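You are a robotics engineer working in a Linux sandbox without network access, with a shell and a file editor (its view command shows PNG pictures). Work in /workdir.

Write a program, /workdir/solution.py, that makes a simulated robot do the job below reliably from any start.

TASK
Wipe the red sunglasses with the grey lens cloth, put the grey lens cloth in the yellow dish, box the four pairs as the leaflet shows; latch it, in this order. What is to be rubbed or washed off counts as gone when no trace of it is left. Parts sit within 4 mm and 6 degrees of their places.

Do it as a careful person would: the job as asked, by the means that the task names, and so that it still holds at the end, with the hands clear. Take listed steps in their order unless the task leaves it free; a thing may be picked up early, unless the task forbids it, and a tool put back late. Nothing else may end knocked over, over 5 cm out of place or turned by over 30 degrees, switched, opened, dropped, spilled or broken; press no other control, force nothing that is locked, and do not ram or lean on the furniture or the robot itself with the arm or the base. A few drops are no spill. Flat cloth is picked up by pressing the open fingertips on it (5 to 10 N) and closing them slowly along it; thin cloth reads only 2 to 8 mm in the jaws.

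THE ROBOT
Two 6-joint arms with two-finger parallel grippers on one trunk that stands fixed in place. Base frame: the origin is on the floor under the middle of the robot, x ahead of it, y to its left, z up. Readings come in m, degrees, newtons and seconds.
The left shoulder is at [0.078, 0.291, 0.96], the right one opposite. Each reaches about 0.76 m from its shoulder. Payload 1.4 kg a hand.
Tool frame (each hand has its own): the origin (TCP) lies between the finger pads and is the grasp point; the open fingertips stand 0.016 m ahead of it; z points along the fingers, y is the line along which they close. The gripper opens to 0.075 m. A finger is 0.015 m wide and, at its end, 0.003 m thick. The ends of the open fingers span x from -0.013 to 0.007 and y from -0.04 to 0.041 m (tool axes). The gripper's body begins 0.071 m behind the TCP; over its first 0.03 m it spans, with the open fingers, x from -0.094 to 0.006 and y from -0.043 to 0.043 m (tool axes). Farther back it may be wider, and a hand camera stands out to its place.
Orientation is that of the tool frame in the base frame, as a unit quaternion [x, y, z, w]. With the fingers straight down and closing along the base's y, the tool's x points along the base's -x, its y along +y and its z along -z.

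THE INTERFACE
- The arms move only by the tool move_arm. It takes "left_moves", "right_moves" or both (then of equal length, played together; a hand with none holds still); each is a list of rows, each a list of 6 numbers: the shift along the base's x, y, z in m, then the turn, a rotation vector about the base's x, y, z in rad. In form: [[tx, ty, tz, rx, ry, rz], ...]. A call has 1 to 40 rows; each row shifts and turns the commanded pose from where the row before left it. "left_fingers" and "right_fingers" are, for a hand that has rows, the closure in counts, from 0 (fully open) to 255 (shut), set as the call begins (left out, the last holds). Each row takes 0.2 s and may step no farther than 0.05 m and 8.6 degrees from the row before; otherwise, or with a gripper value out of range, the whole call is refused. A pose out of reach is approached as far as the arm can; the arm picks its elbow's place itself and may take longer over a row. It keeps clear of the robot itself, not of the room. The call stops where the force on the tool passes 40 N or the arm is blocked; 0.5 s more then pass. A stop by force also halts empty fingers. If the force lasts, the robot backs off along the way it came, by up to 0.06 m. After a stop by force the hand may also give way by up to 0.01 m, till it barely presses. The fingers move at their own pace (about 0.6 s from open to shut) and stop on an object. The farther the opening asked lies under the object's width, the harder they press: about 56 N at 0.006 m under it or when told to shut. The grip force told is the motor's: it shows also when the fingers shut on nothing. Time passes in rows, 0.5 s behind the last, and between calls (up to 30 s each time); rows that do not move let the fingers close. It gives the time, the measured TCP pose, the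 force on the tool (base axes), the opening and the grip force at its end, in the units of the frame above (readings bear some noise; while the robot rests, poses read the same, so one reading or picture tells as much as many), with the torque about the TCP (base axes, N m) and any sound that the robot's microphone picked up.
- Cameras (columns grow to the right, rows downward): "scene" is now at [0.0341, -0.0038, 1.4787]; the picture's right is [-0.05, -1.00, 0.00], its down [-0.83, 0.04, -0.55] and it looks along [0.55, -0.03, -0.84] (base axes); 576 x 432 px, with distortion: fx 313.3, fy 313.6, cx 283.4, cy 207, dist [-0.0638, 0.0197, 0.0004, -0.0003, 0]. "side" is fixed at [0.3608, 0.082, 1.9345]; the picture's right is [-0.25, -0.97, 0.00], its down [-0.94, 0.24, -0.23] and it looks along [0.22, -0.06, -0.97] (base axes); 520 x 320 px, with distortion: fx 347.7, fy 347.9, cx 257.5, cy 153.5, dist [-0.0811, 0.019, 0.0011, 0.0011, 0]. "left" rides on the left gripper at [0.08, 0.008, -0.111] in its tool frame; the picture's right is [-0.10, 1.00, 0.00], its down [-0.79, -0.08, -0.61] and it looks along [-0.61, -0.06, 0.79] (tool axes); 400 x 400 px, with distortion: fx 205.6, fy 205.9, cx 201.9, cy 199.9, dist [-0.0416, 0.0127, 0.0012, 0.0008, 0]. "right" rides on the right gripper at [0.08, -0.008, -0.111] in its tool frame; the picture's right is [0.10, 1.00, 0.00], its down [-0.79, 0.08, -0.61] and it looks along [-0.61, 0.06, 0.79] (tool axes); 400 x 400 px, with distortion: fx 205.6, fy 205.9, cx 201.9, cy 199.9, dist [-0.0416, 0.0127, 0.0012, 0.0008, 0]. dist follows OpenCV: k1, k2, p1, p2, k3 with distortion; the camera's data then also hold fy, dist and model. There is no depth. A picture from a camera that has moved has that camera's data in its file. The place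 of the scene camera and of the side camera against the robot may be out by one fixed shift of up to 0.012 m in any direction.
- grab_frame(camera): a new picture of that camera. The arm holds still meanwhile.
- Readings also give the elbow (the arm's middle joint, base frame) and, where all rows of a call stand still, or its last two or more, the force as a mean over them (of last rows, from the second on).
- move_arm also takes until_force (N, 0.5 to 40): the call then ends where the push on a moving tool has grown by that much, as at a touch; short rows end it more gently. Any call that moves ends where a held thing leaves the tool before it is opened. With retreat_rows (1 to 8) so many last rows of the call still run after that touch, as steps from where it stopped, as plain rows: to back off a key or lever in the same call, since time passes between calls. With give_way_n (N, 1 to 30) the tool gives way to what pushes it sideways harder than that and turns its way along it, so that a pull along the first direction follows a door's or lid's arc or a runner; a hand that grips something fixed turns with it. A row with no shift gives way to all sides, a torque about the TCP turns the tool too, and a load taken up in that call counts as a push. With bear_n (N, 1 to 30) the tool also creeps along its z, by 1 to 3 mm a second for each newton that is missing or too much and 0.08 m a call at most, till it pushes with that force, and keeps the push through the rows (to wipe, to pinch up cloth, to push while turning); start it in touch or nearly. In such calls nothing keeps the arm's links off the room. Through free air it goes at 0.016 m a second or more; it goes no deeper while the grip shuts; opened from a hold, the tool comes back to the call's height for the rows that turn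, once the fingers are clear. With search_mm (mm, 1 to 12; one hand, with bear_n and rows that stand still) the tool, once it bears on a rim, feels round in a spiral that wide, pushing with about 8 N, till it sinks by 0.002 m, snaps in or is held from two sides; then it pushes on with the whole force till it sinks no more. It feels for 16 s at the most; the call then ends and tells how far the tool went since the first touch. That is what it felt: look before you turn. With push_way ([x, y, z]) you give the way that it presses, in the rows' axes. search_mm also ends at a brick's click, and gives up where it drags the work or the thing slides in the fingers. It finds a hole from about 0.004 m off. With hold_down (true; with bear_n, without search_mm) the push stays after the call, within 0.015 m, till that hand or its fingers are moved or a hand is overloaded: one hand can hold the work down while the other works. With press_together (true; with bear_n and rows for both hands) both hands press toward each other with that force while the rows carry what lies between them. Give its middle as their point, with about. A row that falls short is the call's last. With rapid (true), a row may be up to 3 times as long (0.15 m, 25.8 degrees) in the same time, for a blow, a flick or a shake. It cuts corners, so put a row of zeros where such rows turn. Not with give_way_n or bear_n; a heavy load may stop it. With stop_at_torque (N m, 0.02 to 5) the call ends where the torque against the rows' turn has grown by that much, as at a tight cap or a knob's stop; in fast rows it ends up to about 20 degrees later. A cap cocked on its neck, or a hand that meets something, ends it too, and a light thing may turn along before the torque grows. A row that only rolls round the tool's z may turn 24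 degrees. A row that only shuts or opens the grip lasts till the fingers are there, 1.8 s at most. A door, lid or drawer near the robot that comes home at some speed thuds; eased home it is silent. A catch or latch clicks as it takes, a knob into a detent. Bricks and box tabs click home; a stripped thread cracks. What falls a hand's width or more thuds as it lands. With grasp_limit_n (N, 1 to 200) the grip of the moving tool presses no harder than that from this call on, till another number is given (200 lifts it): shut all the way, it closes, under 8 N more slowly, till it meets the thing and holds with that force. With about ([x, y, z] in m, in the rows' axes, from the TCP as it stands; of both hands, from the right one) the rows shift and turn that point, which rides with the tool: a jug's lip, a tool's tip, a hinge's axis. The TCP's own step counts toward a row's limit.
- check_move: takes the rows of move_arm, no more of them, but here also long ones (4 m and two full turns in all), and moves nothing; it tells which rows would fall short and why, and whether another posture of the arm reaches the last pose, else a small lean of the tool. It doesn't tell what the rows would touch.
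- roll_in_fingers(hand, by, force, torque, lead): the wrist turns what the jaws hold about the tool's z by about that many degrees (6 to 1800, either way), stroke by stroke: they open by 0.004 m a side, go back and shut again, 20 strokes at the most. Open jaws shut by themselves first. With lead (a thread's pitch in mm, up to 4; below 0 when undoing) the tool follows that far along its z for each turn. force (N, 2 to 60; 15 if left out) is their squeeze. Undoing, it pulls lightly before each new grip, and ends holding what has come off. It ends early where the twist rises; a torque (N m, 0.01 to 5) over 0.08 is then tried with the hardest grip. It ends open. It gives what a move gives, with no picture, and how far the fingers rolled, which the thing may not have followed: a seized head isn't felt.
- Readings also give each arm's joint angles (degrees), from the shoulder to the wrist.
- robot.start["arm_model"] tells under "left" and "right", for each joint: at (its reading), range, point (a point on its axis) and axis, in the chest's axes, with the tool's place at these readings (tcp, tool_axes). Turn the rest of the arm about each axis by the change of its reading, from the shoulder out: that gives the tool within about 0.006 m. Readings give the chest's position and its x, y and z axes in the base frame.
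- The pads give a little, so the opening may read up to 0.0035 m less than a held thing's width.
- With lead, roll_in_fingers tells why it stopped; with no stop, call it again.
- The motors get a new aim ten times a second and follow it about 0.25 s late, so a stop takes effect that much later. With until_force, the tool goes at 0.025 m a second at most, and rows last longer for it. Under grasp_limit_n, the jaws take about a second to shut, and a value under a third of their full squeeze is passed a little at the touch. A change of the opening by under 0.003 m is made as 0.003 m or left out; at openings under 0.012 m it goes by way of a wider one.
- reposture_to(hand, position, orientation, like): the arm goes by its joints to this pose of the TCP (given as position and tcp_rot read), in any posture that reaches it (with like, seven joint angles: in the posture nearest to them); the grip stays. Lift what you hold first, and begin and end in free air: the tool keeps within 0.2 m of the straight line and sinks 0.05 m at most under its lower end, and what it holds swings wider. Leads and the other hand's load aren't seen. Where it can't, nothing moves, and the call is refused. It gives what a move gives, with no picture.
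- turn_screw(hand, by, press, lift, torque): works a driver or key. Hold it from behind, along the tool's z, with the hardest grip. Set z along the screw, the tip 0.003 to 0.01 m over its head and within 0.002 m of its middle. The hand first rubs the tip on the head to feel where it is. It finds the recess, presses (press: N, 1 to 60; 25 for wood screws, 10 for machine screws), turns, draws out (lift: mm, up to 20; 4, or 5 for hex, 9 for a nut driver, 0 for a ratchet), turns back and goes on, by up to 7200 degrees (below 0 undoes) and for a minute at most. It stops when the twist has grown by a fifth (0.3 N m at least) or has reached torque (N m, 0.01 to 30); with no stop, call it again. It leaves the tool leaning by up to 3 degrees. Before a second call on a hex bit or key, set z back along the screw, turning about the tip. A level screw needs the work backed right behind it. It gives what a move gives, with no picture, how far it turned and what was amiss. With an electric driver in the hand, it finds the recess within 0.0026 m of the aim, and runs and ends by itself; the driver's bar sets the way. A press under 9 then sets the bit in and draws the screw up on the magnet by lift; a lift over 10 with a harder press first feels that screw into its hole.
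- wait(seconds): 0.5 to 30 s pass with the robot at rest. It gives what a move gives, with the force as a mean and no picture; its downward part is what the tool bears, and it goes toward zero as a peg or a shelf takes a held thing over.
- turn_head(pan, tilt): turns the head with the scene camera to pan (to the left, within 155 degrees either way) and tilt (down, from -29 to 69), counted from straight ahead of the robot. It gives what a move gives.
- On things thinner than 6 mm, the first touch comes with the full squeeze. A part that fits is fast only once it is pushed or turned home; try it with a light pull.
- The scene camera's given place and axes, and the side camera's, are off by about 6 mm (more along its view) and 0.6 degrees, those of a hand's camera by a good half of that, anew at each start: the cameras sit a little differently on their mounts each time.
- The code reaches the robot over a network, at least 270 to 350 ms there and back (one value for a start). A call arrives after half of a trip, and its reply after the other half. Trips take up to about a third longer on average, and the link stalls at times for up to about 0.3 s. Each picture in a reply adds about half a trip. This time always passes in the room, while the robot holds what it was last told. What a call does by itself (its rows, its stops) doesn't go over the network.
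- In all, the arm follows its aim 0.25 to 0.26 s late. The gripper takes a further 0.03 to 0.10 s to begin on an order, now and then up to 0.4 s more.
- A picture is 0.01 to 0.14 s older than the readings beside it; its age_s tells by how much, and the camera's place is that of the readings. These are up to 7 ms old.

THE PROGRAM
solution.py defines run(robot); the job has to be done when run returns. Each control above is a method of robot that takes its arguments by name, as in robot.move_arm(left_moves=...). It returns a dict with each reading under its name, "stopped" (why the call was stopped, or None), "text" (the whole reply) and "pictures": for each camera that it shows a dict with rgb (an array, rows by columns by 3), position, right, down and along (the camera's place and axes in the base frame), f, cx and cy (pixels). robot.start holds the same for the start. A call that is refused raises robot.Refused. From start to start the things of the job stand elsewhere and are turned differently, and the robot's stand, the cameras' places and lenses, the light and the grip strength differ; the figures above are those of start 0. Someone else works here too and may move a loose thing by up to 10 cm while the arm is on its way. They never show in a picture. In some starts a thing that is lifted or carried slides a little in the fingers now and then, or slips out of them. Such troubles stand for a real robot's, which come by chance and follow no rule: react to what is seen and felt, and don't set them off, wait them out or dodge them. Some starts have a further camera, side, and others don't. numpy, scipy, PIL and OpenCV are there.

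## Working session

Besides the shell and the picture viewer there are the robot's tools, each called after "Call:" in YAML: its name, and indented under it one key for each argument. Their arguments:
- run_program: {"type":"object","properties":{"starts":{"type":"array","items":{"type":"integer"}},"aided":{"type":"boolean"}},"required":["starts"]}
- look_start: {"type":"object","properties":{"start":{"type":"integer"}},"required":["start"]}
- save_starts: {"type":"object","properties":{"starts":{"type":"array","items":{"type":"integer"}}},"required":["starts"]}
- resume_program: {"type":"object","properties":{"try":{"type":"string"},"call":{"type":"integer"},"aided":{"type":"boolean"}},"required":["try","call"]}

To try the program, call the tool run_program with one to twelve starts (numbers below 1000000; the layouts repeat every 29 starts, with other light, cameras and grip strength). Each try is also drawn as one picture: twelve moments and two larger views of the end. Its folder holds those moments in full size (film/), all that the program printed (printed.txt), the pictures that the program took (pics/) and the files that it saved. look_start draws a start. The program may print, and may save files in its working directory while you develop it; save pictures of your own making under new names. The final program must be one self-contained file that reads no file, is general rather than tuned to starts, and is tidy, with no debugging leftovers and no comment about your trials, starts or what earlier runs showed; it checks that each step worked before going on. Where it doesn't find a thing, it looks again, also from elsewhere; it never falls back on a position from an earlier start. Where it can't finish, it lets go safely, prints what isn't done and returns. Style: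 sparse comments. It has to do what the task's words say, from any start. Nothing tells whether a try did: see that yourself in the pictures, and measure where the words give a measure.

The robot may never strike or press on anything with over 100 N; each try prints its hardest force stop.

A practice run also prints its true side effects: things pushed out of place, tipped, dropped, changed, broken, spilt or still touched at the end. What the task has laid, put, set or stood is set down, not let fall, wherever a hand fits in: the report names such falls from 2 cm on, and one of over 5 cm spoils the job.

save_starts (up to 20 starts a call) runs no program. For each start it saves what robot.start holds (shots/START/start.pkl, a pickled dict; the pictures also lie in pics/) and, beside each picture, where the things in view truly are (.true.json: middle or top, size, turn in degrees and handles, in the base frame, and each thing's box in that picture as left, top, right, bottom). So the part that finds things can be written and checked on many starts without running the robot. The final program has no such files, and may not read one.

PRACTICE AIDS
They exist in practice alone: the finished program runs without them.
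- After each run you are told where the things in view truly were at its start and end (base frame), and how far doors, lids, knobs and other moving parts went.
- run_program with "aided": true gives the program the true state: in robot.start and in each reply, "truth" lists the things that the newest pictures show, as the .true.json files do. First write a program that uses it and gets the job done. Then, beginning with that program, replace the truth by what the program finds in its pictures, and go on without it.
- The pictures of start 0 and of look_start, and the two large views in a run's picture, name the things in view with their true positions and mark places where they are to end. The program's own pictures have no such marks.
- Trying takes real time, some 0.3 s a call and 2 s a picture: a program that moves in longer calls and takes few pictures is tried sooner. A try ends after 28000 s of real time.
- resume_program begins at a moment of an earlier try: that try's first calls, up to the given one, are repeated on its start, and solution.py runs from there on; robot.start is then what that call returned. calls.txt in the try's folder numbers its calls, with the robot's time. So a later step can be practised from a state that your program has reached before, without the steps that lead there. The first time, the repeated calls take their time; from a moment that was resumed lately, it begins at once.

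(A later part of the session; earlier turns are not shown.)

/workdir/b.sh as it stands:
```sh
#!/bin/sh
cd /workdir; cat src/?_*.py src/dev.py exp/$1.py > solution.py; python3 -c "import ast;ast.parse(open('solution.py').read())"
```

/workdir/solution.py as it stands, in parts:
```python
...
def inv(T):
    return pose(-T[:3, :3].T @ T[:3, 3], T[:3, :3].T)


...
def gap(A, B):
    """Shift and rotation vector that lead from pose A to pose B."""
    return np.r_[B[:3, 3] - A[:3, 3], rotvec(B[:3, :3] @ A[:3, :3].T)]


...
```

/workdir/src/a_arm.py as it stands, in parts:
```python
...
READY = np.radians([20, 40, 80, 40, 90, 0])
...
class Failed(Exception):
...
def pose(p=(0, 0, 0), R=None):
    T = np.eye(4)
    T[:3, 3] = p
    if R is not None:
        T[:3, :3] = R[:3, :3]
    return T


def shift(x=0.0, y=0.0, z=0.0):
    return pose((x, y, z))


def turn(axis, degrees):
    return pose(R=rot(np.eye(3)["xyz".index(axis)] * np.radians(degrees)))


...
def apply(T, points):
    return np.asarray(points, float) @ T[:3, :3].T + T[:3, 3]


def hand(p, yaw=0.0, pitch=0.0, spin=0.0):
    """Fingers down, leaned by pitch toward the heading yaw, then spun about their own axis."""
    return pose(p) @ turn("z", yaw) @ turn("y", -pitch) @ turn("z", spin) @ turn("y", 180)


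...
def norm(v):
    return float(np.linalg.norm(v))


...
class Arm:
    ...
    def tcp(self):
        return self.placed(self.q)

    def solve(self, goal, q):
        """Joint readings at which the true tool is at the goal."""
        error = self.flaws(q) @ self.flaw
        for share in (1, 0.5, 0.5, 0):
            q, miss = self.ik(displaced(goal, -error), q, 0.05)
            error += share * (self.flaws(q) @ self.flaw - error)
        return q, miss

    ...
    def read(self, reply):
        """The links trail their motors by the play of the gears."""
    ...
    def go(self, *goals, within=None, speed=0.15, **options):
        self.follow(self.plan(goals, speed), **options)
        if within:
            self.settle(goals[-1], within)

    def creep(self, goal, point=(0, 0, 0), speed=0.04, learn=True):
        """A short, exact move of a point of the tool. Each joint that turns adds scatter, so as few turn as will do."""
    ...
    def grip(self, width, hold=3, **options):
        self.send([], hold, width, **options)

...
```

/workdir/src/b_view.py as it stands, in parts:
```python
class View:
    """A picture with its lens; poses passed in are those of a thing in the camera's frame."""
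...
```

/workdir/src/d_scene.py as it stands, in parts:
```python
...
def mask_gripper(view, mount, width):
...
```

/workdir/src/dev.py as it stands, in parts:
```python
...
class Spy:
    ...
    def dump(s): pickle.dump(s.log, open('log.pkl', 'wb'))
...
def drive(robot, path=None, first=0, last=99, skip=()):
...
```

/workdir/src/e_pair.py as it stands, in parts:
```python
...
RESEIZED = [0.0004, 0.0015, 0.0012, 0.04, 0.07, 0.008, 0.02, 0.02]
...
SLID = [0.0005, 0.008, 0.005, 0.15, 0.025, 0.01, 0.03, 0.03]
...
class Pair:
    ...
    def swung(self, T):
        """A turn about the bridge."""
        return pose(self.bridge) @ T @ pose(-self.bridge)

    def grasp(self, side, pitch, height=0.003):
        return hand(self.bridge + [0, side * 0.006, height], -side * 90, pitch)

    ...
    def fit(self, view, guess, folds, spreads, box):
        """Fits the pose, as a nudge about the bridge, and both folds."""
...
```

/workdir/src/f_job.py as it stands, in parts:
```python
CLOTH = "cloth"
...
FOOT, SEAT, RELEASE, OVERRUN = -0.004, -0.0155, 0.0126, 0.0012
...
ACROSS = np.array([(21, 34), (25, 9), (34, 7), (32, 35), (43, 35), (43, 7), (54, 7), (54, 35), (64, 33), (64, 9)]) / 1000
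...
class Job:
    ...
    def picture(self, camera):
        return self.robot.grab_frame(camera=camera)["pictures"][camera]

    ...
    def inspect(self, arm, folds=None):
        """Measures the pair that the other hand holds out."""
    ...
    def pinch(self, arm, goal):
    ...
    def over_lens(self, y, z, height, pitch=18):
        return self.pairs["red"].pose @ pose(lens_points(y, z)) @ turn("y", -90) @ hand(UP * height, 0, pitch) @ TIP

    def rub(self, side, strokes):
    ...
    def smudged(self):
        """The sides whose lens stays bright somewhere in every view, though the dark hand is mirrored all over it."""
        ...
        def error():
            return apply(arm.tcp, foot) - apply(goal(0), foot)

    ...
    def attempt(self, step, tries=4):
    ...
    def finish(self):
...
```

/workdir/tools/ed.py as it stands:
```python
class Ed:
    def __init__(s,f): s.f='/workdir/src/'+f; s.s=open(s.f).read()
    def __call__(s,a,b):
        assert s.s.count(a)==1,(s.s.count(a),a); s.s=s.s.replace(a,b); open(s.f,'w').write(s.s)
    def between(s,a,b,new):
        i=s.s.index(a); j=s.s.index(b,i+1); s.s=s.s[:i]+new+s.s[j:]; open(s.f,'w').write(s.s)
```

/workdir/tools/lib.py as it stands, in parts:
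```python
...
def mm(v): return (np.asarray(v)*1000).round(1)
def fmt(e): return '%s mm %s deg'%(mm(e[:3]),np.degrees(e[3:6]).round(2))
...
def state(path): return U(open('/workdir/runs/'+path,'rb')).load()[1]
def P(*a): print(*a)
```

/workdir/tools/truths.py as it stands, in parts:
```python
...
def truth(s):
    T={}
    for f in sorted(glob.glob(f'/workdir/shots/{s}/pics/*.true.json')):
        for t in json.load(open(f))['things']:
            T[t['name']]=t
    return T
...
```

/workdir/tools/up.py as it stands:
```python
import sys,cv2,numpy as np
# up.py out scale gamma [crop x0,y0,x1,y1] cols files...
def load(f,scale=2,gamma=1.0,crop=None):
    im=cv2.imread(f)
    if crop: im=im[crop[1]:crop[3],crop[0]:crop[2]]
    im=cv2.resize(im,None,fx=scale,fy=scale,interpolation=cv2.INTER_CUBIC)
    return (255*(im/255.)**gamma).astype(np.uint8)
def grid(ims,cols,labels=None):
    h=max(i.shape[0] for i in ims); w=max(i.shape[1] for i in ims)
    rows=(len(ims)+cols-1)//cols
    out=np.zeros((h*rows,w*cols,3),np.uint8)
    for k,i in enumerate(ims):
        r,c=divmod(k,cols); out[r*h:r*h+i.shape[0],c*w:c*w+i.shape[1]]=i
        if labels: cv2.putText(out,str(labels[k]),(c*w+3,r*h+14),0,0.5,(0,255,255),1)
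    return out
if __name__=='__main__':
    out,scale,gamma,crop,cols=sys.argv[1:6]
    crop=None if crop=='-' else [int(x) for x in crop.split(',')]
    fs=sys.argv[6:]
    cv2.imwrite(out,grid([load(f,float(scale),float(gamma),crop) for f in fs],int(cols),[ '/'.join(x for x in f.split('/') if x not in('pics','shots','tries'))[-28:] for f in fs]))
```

```bash
cd /workdir && cat > /tmp/a.py <<'EOF'
exec(open('/workdir/tools/lib.py').read())
job=state('052_start20005/state_folded_green.pkl'); pair=job.pairs['green']; arm=job.right
log=pickle.load(open('/workdir/runs/052_start20005/log.pkl','rb'))
for n in (246,282):
    pic=[e for e in log if e['n']==n][0]['pictures']['right']
    view=View(pic); mask_gripper(view,arm.mount,0.004); view.pose=arm.mount
    for sp in (RESEIZED,np.maximum(SLID,RESEIZED),np.maximum(SLID,2.5*np.array(RESEIZED)),[0.0004, 0.0015, 0.0012, 0.04, 0.15, 0.008, 0.02, 0.02]):
      for t in (0,-13):
        a=pair.fit(view,pair.in_hand@pair.swung(turn('y',t)),pair.folds,sp,None)
        print(n,t,a.count,round(a.share,2),fmt(gap(shift(z=.022),inv(pair.in_hand)@a.pose@shift(z=.022))))
EOF
python3 /tmp/a.py
```

```text
246 0 39 0.35 [2.3 0.8 1. ] mm [ 1.74 -5.94  0.49] deg
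246 -13 65 0.57 [ 4.3 -1.2  2.5] mm [  0.53 -14.92   0.04] deg
246 0 49 0.53 [1.6 6.6 1.7] mm [ 1.11 -2.73  1.09] deg
246 -13 64 0.59 [ 4.4 -2.6  3.3] mm [  0.49 -15.48   0.3 ] deg
246 0 57 0.47 [ 3.8 -2.3  0.2] mm [-9.38 -5.58  0.96] deg
246 -13 75 0.68 [ 4.7 -2.8  3. ] mm [  0.7  -17.62   0.62] deg
246 0 62 0.56 [ 4.3 -1.   2.2] mm [  0.7  -14.88   0.02] deg
246 -13 67 0.6 [ 4.6 -1.6  2.4] mm [  0.76 -15.77   0.17] deg
282 0 77 0.69 [ 1.  -0.6  0.2] mm [ 0.32 -2.73 -0.05] deg
282 -13 74 0.65 [ 1.  -0.7  0.3] mm [-0.02 -3.02 -0.04] deg
282 0 65 0.61 [ 1.1 -2.9  3.7] mm [ 1.26 -2.92  0.05] deg
282 -13 85 0.74 [ 1.2 -3.   0.5] mm [-1.   -3.49  0.14] deg
282 0 72 0.66 [ 1.5 -4.7  3.2] mm [ 0.   -3.45  0.09] deg
282 -13 77 0.7 [ 1.4 -4.2  0.9] mm [ 0.03 -3.16  0.2 ] deg
282 0 77 0.68 [ 1.  -0.5  0.3] mm [ 0.3  -2.77 -0.05] deg
282 -13 77 0.68 [ 1.  -0.5  0.2] mm [ 0.07 -2.87 -0.06] deg
```

```bash
cd /workdir && cp -r src src_052 && cat > /tmp/e.py <<'EOF'
import sys; sys.path.insert(0,'/workdir/tools')
from ed import Ed
R=Ed('e_pair.py')
R("RESEIZED = [0.0004, 0.0015, 0.0012, 0.04, 0.07,","RESEIZED = [0.0004, 0.0015, 0.0012, 0.04, 0.14,")
R=Ed('a_arm.py')
R('''    def lifted(self, goal, height):''','''    def ease(self):
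        """Takes the lead off the joints, so that the hand doesn't lurch when it lets go."""
        self.creep(self.tcp, learn=False)

    def lifted(self, goal, height):''')
R=Ed('f_job.py')
R("""        self.picture(arm.side); P('before', truth(self, pair.colour))  #D
        arm.held, pair.boxed_by = None, arm
""","""        arm.ease()
        self.picture(arm.side); P('before', truth(self, pair.colour)); T0 = arm.tcp  #D
        arm.held, pair.boxed_by = None, arm
""")
R("""        arm.grip(RELEASE, hold=4)
        if tilt > 4:""","""        arm.grip(RELEASE, hold=4)
        P('lurch', err(T0, arm.tcp))  #D
        if tilt > 4:""")
R("np.array([0.00055, 0, 0, 0, -0.003, 0])","np.array([0.00062, 0, 0, 0, -0.0033, 0])")
R("""            if k:
                pair.drift""","""            if k and norm(error[3:]) < np.radians(8):
                pair.drift""")
R.between("    def rub(self, side, strokes):","    def smudged(self):",'''    def rub(self, side, strokes):
        """A cloth that has caught on the frame lifts the holding hand; it is then worked off toward the outer corner."""
        pair, wiper, holder = self.pairs["red"], self.right, self.left
        for strokes in (strokes, ACROSS, ACROSS):
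            self.inspect(wiper)
            in_hand = inv(holder.tcp) @ pair.pose
            L0 = holder.tcp  #D
            wiper.go(self.over_lens(side * 0.04, 0.032, 0.04), hold=0)
            wiper.go(*(self.over_lens(side * y, z, -0.006) for y, z in [(0.04, 0.025), *strokes]), speed=0.04, hold=0, learn=False)
            P('rub', side, mm(apply(inv(pair.pose) @ wiper.tcp, [.002, 0, .014])), err(L0, holder.tcp), wiper.width, holder.width)  #D
            pressed = holder.tcp[2, 3]
            wiper.go(self.over_lens(side * 0.04, 0.02, 0.035), speed=0.06, hold=0, learn=False)
            pair.pose = holder.tcp @ in_hand
            wiper.go(self.over_lens(0, 0.04, 0.06), hold=5)
            pair.pose = holder.tcp @ in_hand
            P('   rise', mm(holder.tcp[2, 3] - pressed))  #D
            if holder.tcp[2, 3] < pressed + 0.008:
                return
        raise Failed("the cloth has caught on the red pair")

''')
R("""        wiper.go(hand([0.40, -0.25, 1.03], 20, 25), self.over_lens(0, 0.02, 0.12), hold=0)
""","""        wiper.go(hand([0.40, -0.25, 1.03], 20, 25), self.over_lens(0, 0.02, 0.12), hold=0)
        wiper.go(self.over_lens(0, 0.04, 0.06), hold=5)
""")
EOF
python3 /tmp/e.py; cat > /tmp/a.py <<'EOF'
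exec(open('/workdir/tools/lib.py').read())
job=state('052_start20005/state_step2.pkl'); pair=job.pairs['red']; w=job.right
for dz in (0,.01,.02,.03):
  pair.pose=shift(z=dz)@hand([0.34, 0.03, 1.0], -80, 68, 85) @ inv(pair.grasp(1, 30))
  print(dz,[round(w.solve(job.over_lens(0,.02,h,p),READY)[1]*1000,1) for h,p in ((.06,18),(.1,18),(.12,18),(.13,18),(.12,28))])
EOF
python3 /tmp/a.py; grep -h "^before\|^after" runs/052_*/out.txt | grep -v "tilt 1[0-9]" | cut -c1-60 | paste - - | head -40
```

```text
0 [0.0, 0.0, 0.0, 0.0, 0.0]
0.01 [0.0, 0.0, 0.0, 0.0, 0.0]
0.02 [0.0, 0.0, 0.0, 0.6, 0.0]
0.03 [0.0, 0.0, 1.6, 18.0, 0.0]
after TRUE(0) [61. -1. 29.] yaw 1.0 tilt 0 folds [83.5, 88.5	before TRUE(0) [12.  0. 29.] yaw 0.0 tilt 3 folds [83.4, 88.
after TRUE(0) [13. -1. 28.] yaw 0.0 tilt 0 folds [83.4, 88.5	before TRUE(0) [-31.  -1.  30.] yaw 0.0 tilt 2 folds [83.5, 
after TRUE(0) [-29.  -1.  29.] yaw 0.0 tilt 0 folds [83.5, 8	before TRUE(0) [-77.   1.  30.] yaw 0.0 tilt 1 folds [83.5, 
after TRUE(0) [-76.   0.  29.] yaw 1.0 tilt 0 folds [83.5, 8	before TRUE(0) [59. -2. 29.] yaw 0.0 tilt 30 folds [83.5, 88
after TRUE(0) [60. -2. 28.] yaw 0.0 tilt 32 folds [83.5, 88.	after TRUE(0) [64.  2. 29.] yaw 0.0 tilt 0 folds [83.5, 88.5
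after TRUE(0) [63.  0. 29.] yaw 0.0 tilt 0 folds [83.5, 88.0	before TRUE(0) [12. -1. 29.] yaw 0.0 tilt 4 folds [83.4, 88.
after TRUE(0) [14. -1. 29.] yaw 0.0 tilt 0 folds [83.3, 88.5	before TRUE(0) [-30.   0.  30.] yaw -1.0 tilt 1 folds [83.5,
after TRUE(0) [-30.   0.  29.] yaw -1.0 tilt 0 folds [83.5, 	before TRUE(0) [-76.   1.  30.] yaw 0.0 tilt 2 folds [83.5, 
after TRUE(0) [-75.   1.  29.] yaw 0.0 tilt 0 folds [83.5, 8	after TRUE(0) [61. -2. 29.] yaw -1.0 tilt 0 folds [83.5, 88.
before TRUE(0) [13.  0. 30.] yaw 0.0 tilt 4 folds [83.3, 88.	after TRUE(0) [15.  0. 28.] yaw 0.0 tilt 0 folds [83.3, 88.5
before TRUE(0) [-30.   0.  30.] yaw -1.0 tilt 1 folds [83.5,	after TRUE(0) [-30.   2.  29.] yaw -1.0 tilt 0 folds [83.5, 
before TRUE(0) [-77.   1.  30.] yaw -1.0 tilt 1 folds [83.5,	after TRUE(0) [-76.   0.  29.] yaw 0.0 tilt 0 folds [83.5, 8
after TRUE(0) [60.  0. 29.] yaw -1.0 tilt 0 folds [83.5, 88.	before TRUE(0) [-30.   0.  30.] yaw -1.0 tilt 1 folds [83.5,
after TRUE(0) [-30.   0.  29.] yaw -1.0 tilt 0 folds [83.5, 	before TRUE(0) [12.  0. 29.] yaw -1.0 tilt 2 folds [83.3, 88
after TRUE(0) [14.  0. 28.] yaw -2.0 tilt 0 folds [83.4, 88.	before TRUE(0) [-77.   1.  30.] yaw -1.0 tilt 2 folds [83.5,
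after TRUE(0) [-75.   2.  29.] yaw -1.0 tilt 0 folds [83.5, 	before TRUE(0) [14.  0. 29.] yaw 1.0 tilt 1 folds [83.3, 88.
after TRUE(0) [15.  0. 29.] yaw 1.0 tilt 2 folds [83.4, 88.5	before TRUE(0) [-77.   0.  30.] yaw 0.0 tilt 2 folds [83.5, 
after TRUE(0) [-76.   0.  29.] yaw -1.0 tilt 0 folds [83.5, 	after TRUE(0) [62.  0. 29.] yaw 0.0 tilt 0 folds [83.5, 88.5
before TRUE(0) [13.  0. 30.] yaw -1.0 tilt 4 folds [83.3, 88	after TRUE(0) [15.  0. 28.] yaw -2.0 tilt 0 folds [83.3, 88.
before TRUE(0) [-29.   2.  31.] yaw -1.0 tilt 2 folds [83.5,	after TRUE(0) [-28.   2.  29.] yaw -2.0 tilt 0 folds [83.5, 
before TRUE(0) [-77.   0.  30.] yaw 0.0 tilt 3 folds [83.5, 	after TRUE(0) [-75.   0.  29.] yaw 0.0 tilt 0 folds [83.5, 8
after TRUE(0) [61.  2. 29.] yaw -1.0 tilt 0 folds [83.5, 88.	before TRUE(0) [13.  1. 29.] yaw -1.0 tilt 7 folds [83.3, 88
after TRUE(0) [16.  0. 29.] yaw 0.0 tilt 1 folds [83.3, 88.5	before TRUE(0) [-30.   0.  31.] yaw -1.0 tilt 2 folds [83.5,
after TRUE(0) [-29.   1.  29.] yaw 0.0 tilt 0 folds [83.5, 8	after TRUE(0) [61. -2. 29.] yaw -1.0 tilt 0 folds [83.5, 88.
before TRUE(0) [13.  0. 29.] yaw 0.0 tilt 2 folds [83.3, 88.	after TRUE(0) [14.  0. 28.] yaw 0.0 tilt 0 folds [83.3, 88.5
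before TRUE(0) [-30.  -1.  30.] yaw 0.0 tilt 2 folds [83.5, 	after TRUE(0) [-30.  -1.  29.] yaw 0.0 tilt 0 folds [83.5, 8
before TRUE(0) [-77.   1.  30.] yaw 0.0 tilt 1 folds [83.5, 	after TRUE(0) [-75.   1.  29.] yaw 0.0 tilt 0 folds [83.5, 8
```

```bash
cd /workdir && python3 - <<'EOF'
import sys; sys.path.insert(0,'/workdir/tools')
from ed import Ed
R=Ed('f_job.py')
R("wiper.go(self.over_lens(0, 0.02, 0.13), hand(","wiper.go(self.over_lens(0, 0.02, 0.13, 24), hand(")
EOF
cat > exp/slip.py <<'EOF'
def run(robot):
    case = int(os.getcwd().split('start')[-1]) % 10
    if case > 2: return drive(robot)
    globals()['keep'] = lambda *a: None
    r = Spy(robot); J = Job(r)
    def do(name, step): P('STEP', name, J.attempt(step), r.n)
    def once(name, before):
        orig = getattr(J, name)
        def f(*a, **k):
            delattr(J, name); P('INJECT', name, r.n); before(*a); return orig(*a, **k)
        setattr(J, name, f)
    def slip(arm, *a):
        arm.grip(0.03); J.picture('scene'); arm.grip(0, hold=5)
    def pinch_slip(arm, goal):
        J.pinch(arm, goal); arm.held = CLOTH; slip(arm)
    box = lambda c: do(c, partial(J.box_pair, J.pairs[c]))
    try:
        do('survey', J.survey)
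        if case == 0:
            once('fold', slip); box('green')
            once('set_down', slip); box('orange')
            once('least_tilt', slip); box('white')
        if case == 1:
            once('pinch', pinch_slip); do('wipe', J.wipe)
            once('lay_cloth', slip); do('dish', J.put_cloth_away)
        if case == 2:
            once('fold', slip); box('white')
            once('least_tilt', slip); box('red')
            once('stow', slip); box('orange')
        J.finish(); J.picture('scene'); P('ALL DONE')
    except Exception: P(traceback.format_exc())
    finally: r.dump()
EOF
./b.sh slip; python3 -c "
for s in (123453,77774,31415,8888,4246,65537,271828,5555,60606): print(s,s%29)"
```

```text
123453 0
77774 25
31415 8
8888 14
4246 12
65537 26
271828 11
5555 16
60606 25
```

Call:
run_program:
  starts: [50,51,52,20005,8888,4246,39]
  aided: true

```text
start 50: the program ran to its end; ended at 561 s after 243 calls; force stops 0; side effects: none; picture: runs/053_start50/film.png
truly, at the start (base frame, m): red sunglasses middle [0.376, 0.245, 0.776], turned -90.0 degrees; dish top [0.636, 0.269, 0.754], turned -90.0 degrees; green sunglasses middle [0.376, -0.145, 0.776], turned -90.0 degrees; orange sunglasses middle [0.373, 0.415, 0.775], turned -90.0 degrees; white sunglasses middle [0.376, -0.32, 0.776], turned -90.0 degrees; red sunglasses left temple middle [0.465, 0.17, 0.775], turned to 0.0 degrees (shut 84.0, open 0.0); red sunglasses right temple middle [0.465, 0.32, 0.775], turned to 0.0 degrees (shut 88.0, open 0.0); orange sunglasses left temple middle [0.46, 0.351, 0.776], turned to 0.0 degrees (shut 84.0, open 0.0); sunglasses box middle [0.437, 0.05, 0.769], turned -90.0 degrees; green sunglasses right temple middle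 [0.465, -0.07, 0.776], turned to 0.0 degrees (shut 88.0, open 0.0); padded display board middle [0.437, 0.05, 0.751], turned -90.0 degrees; brass clasp middle [0.58, 0.05, 0.991], turned to 90.0 degrees (shut 0.0, open 90.0); sunglasses box lid middle [0.573, 0.05, 0.877], turned to 100.0 degrees (shut 0.0, open 100.0); orange sunglasses right temple middle [0.46, 0.479, 0.776], turned to 0.0 degrees (shut 88.0, open 0.0); green sunglasses left temple middle [0.465, -0.22, 0.776], turned to 0.0 degrees (shut 84.0, open 0.0); white sunglasses right temple middle [0.465, -0.245, 0.775], turned to 0.0 degrees (shut 88.0, open 0.0)
truly, at the end (base frame, m): red sunglasses middle [0.376, 0.245, 0.776], turned -90.0 degrees; dish top [0.636, 0.269, 0.754], turned -90.0 degrees; green sunglasses middle [0.498, 0.048, 0.782], turned -90.0 degrees; orange sunglasses middle [0.456, 0.042, 0.775], turned -88.0 degrees; white sunglasses middle [0.407, 0.05, 0.782], turned -90.0 degrees; red sunglasses right temple middle [0.465, 0.32, 0.775], turned to 0.0 degrees (shut 88.0, open 0.0); red sunglasses left temple middle [0.465, 0.17, 0.775], turned to 0.0 degrees (shut 84.0, open 0.0); white sunglasses left temple middle [0.421, 0.055, 0.781], turned to 83.5 degrees (shut 84.0, open 0.0); white sunglasses right temple middle [0.414, 0.045, 0.781], turned to 88.5 degrees (shut 88.0, open 0.0); orange sunglasses left temple middle [0.462, 0.058, 0.785], turned to 83.5 degrees (shut 84.0, open 0.0); sunglasses box middle [0.437, 0.05, 0.769], turned -90.0 degrees; padded display board middle [0.437, 0.05, 0.751], turned -90.0 degrees; orange sunglasses right temple middle [0.46, 0.025, 0.779], turned to 88.5 degrees (shut 88.0, open 0.0); yellow dish middle [0.636, 0.269, 0.759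], turned -90.0 degrees; green sunglasses left temple middle [0.513, 0.053, 0.782], turned to 83.5 degrees (shut 84.0, open 0.0); green sunglasses right temple middle [0.505, 0.043, 0.782], turned to 88.5 degrees (shut 88.0, open 0.0)
truly, parts that move: red sunglasses left temple turns from 84 (shut) to 0 (open) degrees: 0 at the start, 0 to 0 on the way, 0 at the end; red sunglasses right temple turns from 88 (shut) to 0 (open) degrees: 0 at the start, 0 to 0 on the way, 0 at the end; orange sunglasses left temple turns from 84 (shut) to 0 (open) degrees: 0 at the start, 0 to 83.5 on the way, 83.5 at the end; green sunglasses right temple turns from 88 (shut) to 0 (open) degrees: 0 at the start, 0 to 88.5 on the way, 88.5 at the end; brass clasp turns from 0 (shut) to 90 (open) degrees: 90 at the start, 90 to 90 on the way, 90 at the end; sunglasses box lid turns from 0 (shut) to 100 (open) degrees: 100 at the start, 100 to 100 on the way, 100 at the end; orange sunglasses right temple turns from 88 (shut) to 0 (open) degrees: 0 at the start, 0 to 88.5 on the way, 88.5 at the end; green sunglasses left temple turns from 84 (shut) to 0 (open) degrees: 0 at the start, 0 to 83.5 on the way, 83.5 at the end
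Setback: a hand has lost what it held
Setback: a hand has lost what it held
Setback: the orange pair has been moved
Setback: the orange pair has been moved
Setback: the orange pair wasn't found
Setback: a hand has lost what it held

start 51: the program ran to its end; ended at 374 s after 159 calls; force stops 0; side effects: none; picture: runs/053_start51/film.png
truly, at the start (base frame, m): red sunglasses middle [0.426, 0.195, 0.776], turned -90.0 degrees; dish top [0.686, 0.219, 0.754], turned -90.0 degrees; green sunglasses middle [0.426, -0.195, 0.776], turned -90.0 degrees; orange sunglasses middle [0.423, 0.365, 0.775], turned -90.0 degrees; white sunglasses middle [0.426, -0.37, 0.776], turned -90.0 degrees; red sunglasses right temple middle [0.515, 0.27, 0.775], turned to 0.0 degrees (shut 88.0, open 0.0); orange sunglasses left temple middle [0.51, 0.301, 0.776], turned to 0.0 degrees (shut 84.0, open 0.0); red sunglasses left temple middle [0.515, 0.12, 0.775], turned to 0.0 degrees (shut 84.0, open 0.0); sunglasses box middle [0.487, 0.0, 0.769], turned -90.0 degrees; padded display board middle [0.487, 0.0, 0.751], turned -90.0 degrees; green sunglasses right temple middle [0.515, -0.12, 0.776], turned to 0.0 degrees (shut 88.0, open 0.0); orange sunglasses right temple middle [0.51, 0.429, 0.776], turned to 0.0 degrees (shut 88.0, open 0.0); brass clasp middle [0.63, 0.0, 0.991], turned to 90.0 degrees (shut 0.0, open 90.0); sunglasses box lid middle [0.623, 0.0, 0.877], turned to 100.0 degrees (shut 0.0, open 100.0); green sunglasses left temple middle [0.515, -0.27, 0.776], turned to 0.0 degrees (shut 84.0, open 0.0); white sunglasses right temple middle [0.515, -0.295, 0.775], turned to 0.0 degrees (shut 88.0, open 0.0)
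truly, at the end (base frame, m): red sunglasses middle [0.425, 0.197, 0.776], turned -89.0 degrees; dish top [0.691, 0.217, 0.754], turned -90.0 degrees; green sunglasses middle [0.426, -0.195, 0.776], turned -90.0 degrees; orange sunglasses middle [0.423, 0.365, 0.775], turned -90.0 degrees; white sunglasses middle [0.426, -0.37, 0.776], turned -90.0 degrees; orange sunglasses left temple middle [0.51, 0.301, 0.776], turned to 0.0 degrees (shut 84.0, open 0.0); orange sunglasses right temple middle [0.51, 0.429, 0.776], turned to 0.0 degrees (shut 88.0, open 0.0); white sunglasses right temple middle [0.515, -0.295, 0.775], turned to 0.0 degrees (shut 88.0, open 0.0); white sunglasses left temple middle [0.515, -0.445, 0.775], turned to 0.0 degrees (shut 84.0, open 0.0); red sunglasses right temple middle [0.513, 0.272, 0.775], turned to 0.2 degrees (shut 88.0, open 0.0); green sunglasses left temple middle [0.515, -0.27, 0.776], turned to 0.0 degrees (shut 84.0, open 0.0); red sunglasses left temple middle [0.515, 0.123, 0.775], turned to 0.0 degrees (shut 84.0, open 0.0); green sunglasses right temple middle [0.515, -0.12, 0.776], turned to 0.0 degrees (shut 88.0, open 0.0)
truly, parts that move: red sunglasses right temple turns from 88 (shut) to 0 (open) degrees: 0 at the start, 0 to 0.2 on the way, 0.2 at the end; orange sunglasses left temple turns from 84 (shut) to 0 (open) degrees: 0 at the start, 0 to 0 on the way, 0 at the end; red sunglasses left temple turns from 84 (shut) to 0 (open) degrees: 0 at the start, 0 to 0 on the way, 0 at the end; green sunglasses right temple turns from 88 (shut) to 0 (open) degrees: 0 at the start, 0 to 0 on the way, 0 at the end; orange sunglasses right temple turns from 88 (shut) to 0 (open) degrees: 0 at the start, 0 to 0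 on the way, 0 at the end; brass clasp turns from 0 (shut) to 90 (open) degrees: 90 at the start, 90 to 90 on the way, 90 at the end; sunglasses box lid turns from 0 (shut) to 100 (open) degrees: 100 at the start, 100 to 100 on the way, 100 at the end; green sunglasses left temple turns from 84 (shut) to 0 (open) degrees: 0 at the start, 0 to 0 on the way, 0 at the end
Setback: a hand has lost what it held
Setback: a hand has lost what it held

start 52: the program ran to its end; ended at 596 s after 251 calls; force stops 0; side effects: co orange on the floor; picture: runs/053_start52/film.png
truly, at the start (base frame, m): red sunglasses middle [0.426, 0.195, 0.776], turned -90.0 degrees; dish top [0.686, 0.219, 0.754], turned -90.0 degrees; green sunglasses middle [0.426, -0.195, 0.776], turned -90.0 degrees; orange sunglasses middle [0.423, 0.365, 0.775], turned -90.0 degrees; white sunglasses middle [0.426, -0.37, 0.776], turned -90.0 degrees; red sunglasses right temple middle [0.515, 0.27, 0.775], turned to 0.0 degrees (shut 88.0, open 0.0); orange sunglasses left temple middle [0.51, 0.301, 0.776], turned to 0.0 degrees (shut 84.0, open 0.0); sunglasses box middle [0.487, 0.0, 0.769], turned -90.0 degrees; padded display board middle [0.487, 0.0, 0.751], turned -90.0 degrees; red sunglasses left temple middle [0.515, 0.12, 0.775], turned to 0.0 degrees (shut 84.0, open 0.0); green sunglasses right temple middle [0.515, -0.12, 0.776], turned to 0.0 degrees (shut 88.0, open 0.0); orange sunglasses right temple middle [0.51, 0.429, 0.776], turned to 0.0 degrees (shut 88.0, open 0.0); brass clasp middle [0.63, 0.0, 0.991], turned to 90.0 degrees (shut 0.0, open 90.0); sunglasses box lid middle [0.623, 0.0, 0.877], turned to 100.0 degrees (shut 0.0, open 100.0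); green sunglasses left temple middle [0.515, -0.27, 0.776], turned to 0.0 degrees (shut 84.0, open 0.0); white sunglasses right temple middle [0.515, -0.295, 0.775], turned to 0.0 degrees (shut 88.0, open 0.0)
truly, at the end (base frame, m): red sunglasses middle [0.412, 0.0, 0.782], turned -90.0 degrees; dish top [0.686, 0.219, 0.754], turned -90.0 degrees; green sunglasses middle [0.426, -0.195, 0.776], turned -90.0 degrees; orange sunglasses middle [0.126, 0.349, 0.022], turned 96.0 degrees; white sunglasses middle [0.457, 0.001, 0.782], turned -90.0 degrees; green sunglasses left temple middle [0.515, -0.27, 0.776], turned to 0.0 degrees (shut 84.0, open 0.0); green sunglasses right temple middle [0.515, -0.12, 0.776], turned to 0.0 degrees (shut 88.0, open 0.0); red sunglasses left temple middle [0.427, 0.005, 0.781], turned to 83.5 degrees (shut 84.0, open 0.0); red sunglasses right temple middle [0.42, -0.005, 0.781], turned to 88.5 degrees (shut 88.0, open 0.0); white sunglasses left temple middle [0.472, 0.006, 0.781], turned to 83.5 degrees (shut 84.0, open 0.0); white sunglasses right temple middle [0.465, -0.004, 0.781], turned to 88.5 degrees (shut 88.0, open 0.0)
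truly, parts that move: red sunglasses right temple turns from 88 (shut) to 0 (open) degrees: 0 at the start, 0 to 88.5 on the way, 88.5 at the end; orange sunglasses left temple turns from 84 (shut) to 0 (open) degrees: 0 at the start, 0 to 83.5 on the way, 83.5 at the end; red sunglasses left temple turns from 84 (shut) to 0 (open) degrees: 0 at the start, 0 to 83.5 on the way, 83.5 at the end; green sunglasses right temple turns from 88 (shut) to 0 (open) degrees: 0 at the start, 0 to 0 on the way, 0 at the end; orange sunglasses right temple turns from 88 (shut) to 0 (open) degrees: 0 at the start, 0 to 88.5 on the way, 88.5 at the end; brass clasp turns from 0 (shut) to 90 (open) degrees: 90 at the start, 90 to 90 on the way, 90 at the end; sunglasses box lid turns from 0 (shut) to 100 (open) degrees: 100 at the start, 100 to 100 on the way, 100 at the end; green sunglasses left temple turns from 84 (shut) to 0 (open) degrees: 0 at the start, 0 to 0 on the way, 0 at the end
Setback: a hand has lost what it held
Setback: a hand has lost what it held
Setback: a hand has lost what it held
Setback: the orange pair wasn't found
Setback: the orange pair wasn't found
Setback: the orange pair wasn't found

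start 20005: the program ran to its end; ended at 787 s after 349 calls; force stops 0; side effects: none; picture: runs/053_start20005/film.png
truly, at the start (base frame, m): red sunglasses middle [0.426, 0.195, 0.776], turned -90.0 degrees; dish top [0.686, 0.219, 0.754], turned -90.0 degrees; green sunglasses middle [0.426, -0.195, 0.776], turned -90.0 degrees; orange sunglasses middle [0.423, 0.365, 0.775], turned -90.0 degrees; white sunglasses middle [0.426, -0.37, 0.776], turned -90.0 degrees; red sunglasses left temple middle [0.515, 0.12, 0.775], turned to 0.0 degrees (shut 84.0, open 0.0); sunglasses box middle [0.487, 0.0, 0.769], turned -90.0 degrees; padded display board middle [0.487, 0.0, 0.751], turned -90.0 degrees; red sunglasses right temple middle [0.515, 0.27, 0.775], turned to 0.0 degrees (shut 88.0, open 0.0); green sunglasses right temple middle [0.515, -0.12, 0.776], turned to 0.0 degrees (shut 88.0, open 0.0); orange sunglasses left temple middle [0.51, 0.301, 0.776], turned to 0.0 degrees (shut 84.0, open 0.0); brass clasp middle [0.63, 0.0, 0.991], turned to 90.0 degrees (shut 0.0, open 90.0); sunglasses box lid middle [0.623, 0.0, 0.877], turned to 100.0 degrees (shut 0.0, open 100.0); green sunglasses left temple middle [0.515, -0.27, 0.776], turned to 0.0 degrees (shut 84.0, open 0.0); orange sunglasses right temple middle [0.51, 0.429, 0.776], turned to 0.0 degrees (shut 88.0, open 0.0); white sunglasses right temple middle [0.515, -0.295, 0.775], turned to 0.0 degrees (shut 88.0, open 0.0)
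truly, at the end (base frame, m): red sunglasses middle [0.411, 0.0, 0.782], turned -90.0 degrees; dish top [0.686, 0.219, 0.754], turned -90.0 degrees; green sunglasses middle [0.548, 0.0, 0.782], turned -90.0 degrees; orange sunglasses middle [0.502, 0.0, 0.781], turned -90.0 degrees; white sunglasses middle [0.459, 0.0, 0.782], turned -90.0 degrees; brass clasp middle [0.388, 0.0, 0.778], turned to -0.0 degrees (shut 0.0, open 90.0); white sunglasses left temple middle [0.474, 0.005, 0.781], turned to 83.5 degrees (shut 84.0, open 0.0); sunglasses box lid middle [0.487, 0.0, 0.807], turned to -0.0 degrees (shut 0.0, open 100.0)
truly, parts that move: red sunglasses left temple turns from 84 (shut) to 0 (open) degrees: 0 at the start, 0 to 83.5 on the way, 83.5 at the end; red sunglasses right temple turns from 88 (shut) to 0 (open) degrees: 0 at the start, 0 to 88.5 on the way, 88.5 at the end; green sunglasses right temple turns from 88 (shut) to 0 (open) degrees: 0 at the start, 0 to 88.5 on the way, 88.5 at the end; orange sunglasses left temple turns from 84 (shut) to 0 (open) degrees: 0 at the start, 0 to 83.5 on the way, 83.3 at the end; brass clasp turns from 0 (shut) to 90 (open) degrees: 90 at the start, -0 to 90 on the way, -0 at the end; sunglasses box lid turns from 0 (shut) to 100 (open) degrees: 100 at the start, -0 to 100 on the way, -0 at the end; green sunglasses left temple turns from 84 (shut) to 0 (open) degrees: 0 at the start, 0 to 83.5 on the way, 83.5 at the end; orange sunglasses right temple turns from 88 (shut) to 0 (open) degrees: 0 at the start, 0 to 88.5 on the way, 88.5 at the end

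start 8888: the program ran to its end; ended at 744 s after 319 calls; force stops 0; side effects: none; picture: runs/053_start8888/film.png
truly, at the start (base frame, m): red sunglasses middle [0.426, 0.145, 0.776], turned -90.0 degrees; dish top [0.686, 0.169, 0.754], turned -90.0 degrees; green sunglasses middle [0.426, -0.245, 0.776], turned -90.0 degrees; orange sunglasses middle [0.423, 0.315, 0.775], turned -90.0 degrees; white sunglasses middle [0.426, -0.42, 0.776], turned -90.0 degrees; sunglasses box middle [0.487, -0.05, 0.769], turned -90.0 degrees; padded display board middle [0.487, -0.05, 0.751], turned -90.0 degrees; green sunglasses right temple middle [0.515, -0.17, 0.776], turned to 0.0 degrees (shut 88.0, open 0.0); brass clasp middle [0.63, -0.05, 0.991], turned to 90.0 degrees (shut 0.0, open 90.0); sunglasses box lid middle [0.623, -0.05, 0.877], turned to 100.0 degrees (shut 0.0, open 100.0); red sunglasses left temple middle [0.515, 0.07, 0.775], turned to 0.0 degrees (shut 84.0, open 0.0); red sunglasses right temple middle [0.515, 0.22, 0.775], turned to 0.0 degrees (shut 88.0, open 0.0); orange sunglasses left temple middle [0.51, 0.251, 0.776], turned to 0.0 degrees (shut 84.0, open 0.0); green sunglasses left temple middle [0.515, -0.32, 0.776], turned to 0.0 degrees (shut 84.0, open 0.0); white sunglasses right temple middle [0.515, -0.345, 0.775], turned to 0.0 degrees (shut 88.0, open 0.0); orange sunglasses right temple middle [0.51, 0.379, 0.776], turned to 0.0 degrees (shut 88.0, open 0.0)
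truly, at the end (base frame, m): red sunglasses middle [0.411, -0.049, 0.782], turned -89.0 degrees; dish top [0.686, 0.169, 0.754], turned -90.0 degrees; green sunglasses middle [0.55, -0.051, 0.782], turned -90.0 degrees; orange sunglasses middle [0.503, -0.051, 0.781], turned -91.0 degrees; white sunglasses middle [0.457, -0.051, 0.782], turned -91.0 degrees; brass clasp middle [0.387, -0.05, 0.778], turned to 0.1 degrees (shut 0.0, open 90.0); white sunglasses right temple middle [0.464, -0.057, 0.781], turned to 88.5 degrees (shut 88.0, open 0.0); sunglasses box lid middle [0.486, -0.05, 0.807], turned to -0.0 degrees (shut 0.0, open 100.0); sunglasses box middle [0.486, -0.05, 0.769], turned -90.0 degrees; padded display board middle [0.487, -0.05, 0.751], turned -90.0 degrees
truly, parts that move: green sunglasses right temple turns from 88 (shut) to 0 (open) degrees: 0 at the start, 0 to 88.5 on the way, 88.5 at the end; brass clasp turns from 0 (shut) to 90 (open) degrees: 90 at the start, -0 to 90 on the way, 0.1 at the end; sunglasses box lid turns from 0 (shut) to 100 (open) degrees: 100 at the start, -0 to 100 on the way, -0 at the end; red sunglasses left temple turns from 84 (shut) to 0 (open) degrees: 0 at the start, 0 to 83.5 on the way, 83.5 at the end; red sunglasses right temple turns from 88 (shut) to 0 (open) degrees: 0 at the start, 0 to 88.5 on the way, 88.5 at the end; orange sunglasses left temple turns from 84 (shut) to 0 (open) degrees: 0 at the start, 0 to 83.5 on the way, 83.3 at the end; green sunglasses left temple turns from 84 (shut) to 0 (open) degrees: 0 at the start, 0 to 83.5 on the way, 83.5 at the end; white sunglasses right temple turns from 88 (shut) to 0 (open) degrees: 0 at the start, 0 to 88.5 on the way, 88.5 at the end

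start 4246: the program ran to its end; ended at 746 s after 327 calls; force stops 0; side effects: none; picture: runs/053_start4246/film.png
truly, at the start (base frame, m): red sunglasses middle [0.376, 0.245, 0.776], turned -90.0 degrees; dish top [0.636, 0.269, 0.754], turned -90.0 degrees; green sunglasses middle [0.376, -0.145, 0.776], turned -90.0 degrees; orange sunglasses middle [0.373, 0.415, 0.775], turned -90.0 degrees; white sunglasses middle [0.376, -0.32, 0.776], turned -90.0 degrees; white sunglasses left temple middle [0.465, -0.395, 0.775], turned to 0.0 degrees (shut 84.0, open 0.0); white sunglasses right temple middle [0.465, -0.245, 0.775], turned to 0.0 degrees (shut 88.0, open 0.0); green sunglasses left temple middle [0.465, -0.22, 0.776], turned to 0.0 degrees (shut 84.0, open 0.0); red sunglasses right temple middle [0.465, 0.32, 0.775], turned to 0.0 degrees (shut 88.0, open 0.0); orange sunglasses left temple middle [0.46, 0.351, 0.776], turned to 0.0 degrees (shut 84.0, open 0.0); red sunglasses left temple middle [0.465, 0.17, 0.775], turned to 0.0 degrees (shut 84.0, open 0.0); brass clasp middle [0.58, 0.05, 0.991], turned to 90.0 degrees (shut 0.0, open 90.0); orange sunglasses right temple middle [0.46, 0.479, 0.776], turned to 0.0 degrees (shut 88.0, open 0.0); sunglasses box middle [0.437, 0.05, 0.769], turned -90.0 degrees; padded display board middle [0.437, 0.05, 0.751], turned -90.0 degrees; sunglasses box lid middle [0.573, 0.05, 0.877], turned to 100.0 degrees (shut 0.0, open 100.0)
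truly, at the end (base frame, m): red sunglasses middle [0.36, 0.051, 0.782], turned -90.0 degrees; dish top [0.636, 0.269, 0.754], turned -90.0 degrees; green sunglasses middle [0.498, 0.049, 0.782], turned -91.0 degrees; white sunglasses middle [0.408, 0.051, 0.782], turned -90.0 degrees; brass clasp middle [0.338, 0.05, 0.778], turned to 0.0 degrees (shut 0.0, open 90.0); sunglasses box lid middle [0.437, 0.05, 0.807], turned to -0.0 degrees (shut 0.0, open 100.0); white sunglasses right temple middle [0.415, 0.046, 0.781], turned to 88.5 degrees (shut 88.0, open 0.0); sunglasses box middle [0.437, 0.05, 0.769], turned -90.0 degrees; padded display board middle [0.437, 0.05, 0.751], turned -90.0 degrees; yellow dish middle [0.636, 0.269, 0.759], turned -90.0 degrees; green sunglasses left temple middle [0.513, 0.054, 0.782], turned to 83.5 degrees (shut 84.0, open 0.0); spray cap middle [0.675, -0.209, 0.848], turned -110.0 degrees; spray pump middle [0.675, -0.209, 0.799], turned -110.0 degrees
truly, parts that move: white sunglasses left temple turns from 84 (shut) to 0 (open) degrees: 0 at the start, 0 to 83.5 on the way, 83.5 at the end; white sunglasses right temple turns from 88 (shut) to 0 (open) degrees: 0 at the start, 0 to 88.5 on the way, 88.5 at the end; green sunglasses left temple turns from 84 (shut) to 0 (open) degrees: 0 at the start, 0 to 83.5 on the way, 83.5 at the end; red sunglasses right temple turns from 88 (shut) to 0 (open) degrees: 0 at the start, 0 to 88.5 on the way, 88.5 at the end; orange sunglasses left temple turns from 84 (shut) to 0 (open) degrees: 0 at the start, 0 to 83.5 on the way, 83.3 at the end; red sunglasses left temple turns from 84 (shut) to 0 (open) degrees: 0 at the start, 0 to 83.5 on the way, 83.5 at the end; brass clasp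 turns from 0 (shut) to 90 (open) degrees: 90 at the start, -0 to 90 on the way, 0 at the end; orange sunglasses right temple turns from 88 (shut) to 0 (open) degrees: 0 at the start, 0 to 88.5 on the way, 88.5 at the end

start 39: the program ran to its end; ended at 781 s after 324 calls; force stops 0; side effects: none; picture: runs/053_start39/film.png
truly, at the start (base frame, m): red sunglasses middle [0.376, 0.095, 0.776], turned -90.0 degrees; dish top [0.636, 0.119, 0.754], turned -90.0 degrees; green sunglasses middle [0.376, -0.295, 0.776], turned -90.0 degrees; orange sunglasses middle [0.373, 0.265, 0.775], turned -90.0 degrees; white sunglasses middle [0.376, -0.47, 0.776], turned -90.0 degrees; green sunglasses right temple middle [0.465, -0.22, 0.776], turned to 0.0 degrees (shut 88.0, open 0.0); sunglasses box middle [0.437, -0.1, 0.769], turned -90.0 degrees; red sunglasses right temple middle [0.465, 0.17, 0.775], turned to 0.0 degrees (shut 88.0, open 0.0); orange sunglasses left temple middle [0.46, 0.201, 0.776], turned to 0.0 degrees (shut 84.0, open 0.0); brass clasp middle [0.58, -0.1, 0.991], turned to 90.0 degrees (shut 0.0, open 90.0); padded display board middle [0.437, -0.1, 0.751], turned -90.0 degrees; sunglasses box lid middle [0.573, -0.1, 0.877], turned to 100.0 degrees (shut 0.0, open 100.0); red sunglasses left temple middle [0.465, 0.02, 0.775], turned to 0.0 degrees (shut 84.0, open 0.0); green sunglasses left temple middle [0.465, -0.37, 0.776], turned to 0.0 degrees (shut 84.0, open 0.0); white sunglasses right temple middle [0.465, -0.395, 0.775], turned to 0.0 degrees (shut 88.0, open 0.0); orange sunglasses right temple middle [0.46, 0.329, 0.776], turned to 0.0 degrees (shut 88.0, open 0.0)
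truly, at the end (base frame, m): red sunglasses middle [0.362, -0.099, 0.782], turned -90.0 degrees; dish top [0.636, 0.119, 0.754], turned -90.0 degrees; green sunglasses middle [0.5, -0.101, 0.782], turned -91.0 degrees; white sunglasses middle [0.407, -0.099, 0.782], turned -91.0 degrees; brass clasp middle [0.338, -0.1, 0.778], turned to -0.0 degrees (shut 0.0, open 90.0); sunglasses box lid middle [0.437, -0.1, 0.807], turned to -0.0 degrees (shut 0.0, open 100.0); sunglasses box middle [0.437, -0.1, 0.769], turned -90.0 degrees; padded display board middle [0.437, -0.1, 0.751], turned -90.0 degrees; spray cap middle [0.675, -0.359, 0.848], turned -110.0 degrees; spray pump middle [0.675, -0.359, 0.799], turned -110.0 degrees; spray bottle middle [0.675, -0.359, 0.791], turned -110.0 degrees
truly, parts that move: green sunglasses right temple turns from 88 (shut) to 0 (open) degrees: 0 at the start, 0 to 88.5 on the way, 88.5 at the end; red sunglasses right temple turns from 88 (shut) to 0 (open) degrees: 0 at the start, 0 to 88.5 on the way, 88.5 at the end; orange sunglasses left temple turns from 84 (shut) to 0 (open) degrees: 0 at the start, 0 to 83.5 on the way, 83.3 at the end; brass clasp turns from 0 (shut) to 90 (open) degrees: 90 at the start, -0 to 90 on the way, -0 at the end; sunglasses box lid turns from 0 (shut) to 100 (open) degrees: 100 at the start, -0 to 100 on the way, -0 at the end; red sunglasses left temple turns from 84 (shut) to 0 (open) degrees: 0 at the start, 0 to 83.5 on the way, 83.5 at the end; green sunglasses left temple turns from 84 (shut) to 0 (open) degrees: 0 at the start, 0 to 83.5 on the way, 83.5 at the end; white sunglasses right temple turns from 88 (shut) to 0 (open) degrees: 0 at the start, 0 to 88.5 on the way, 88.5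 at the end
```

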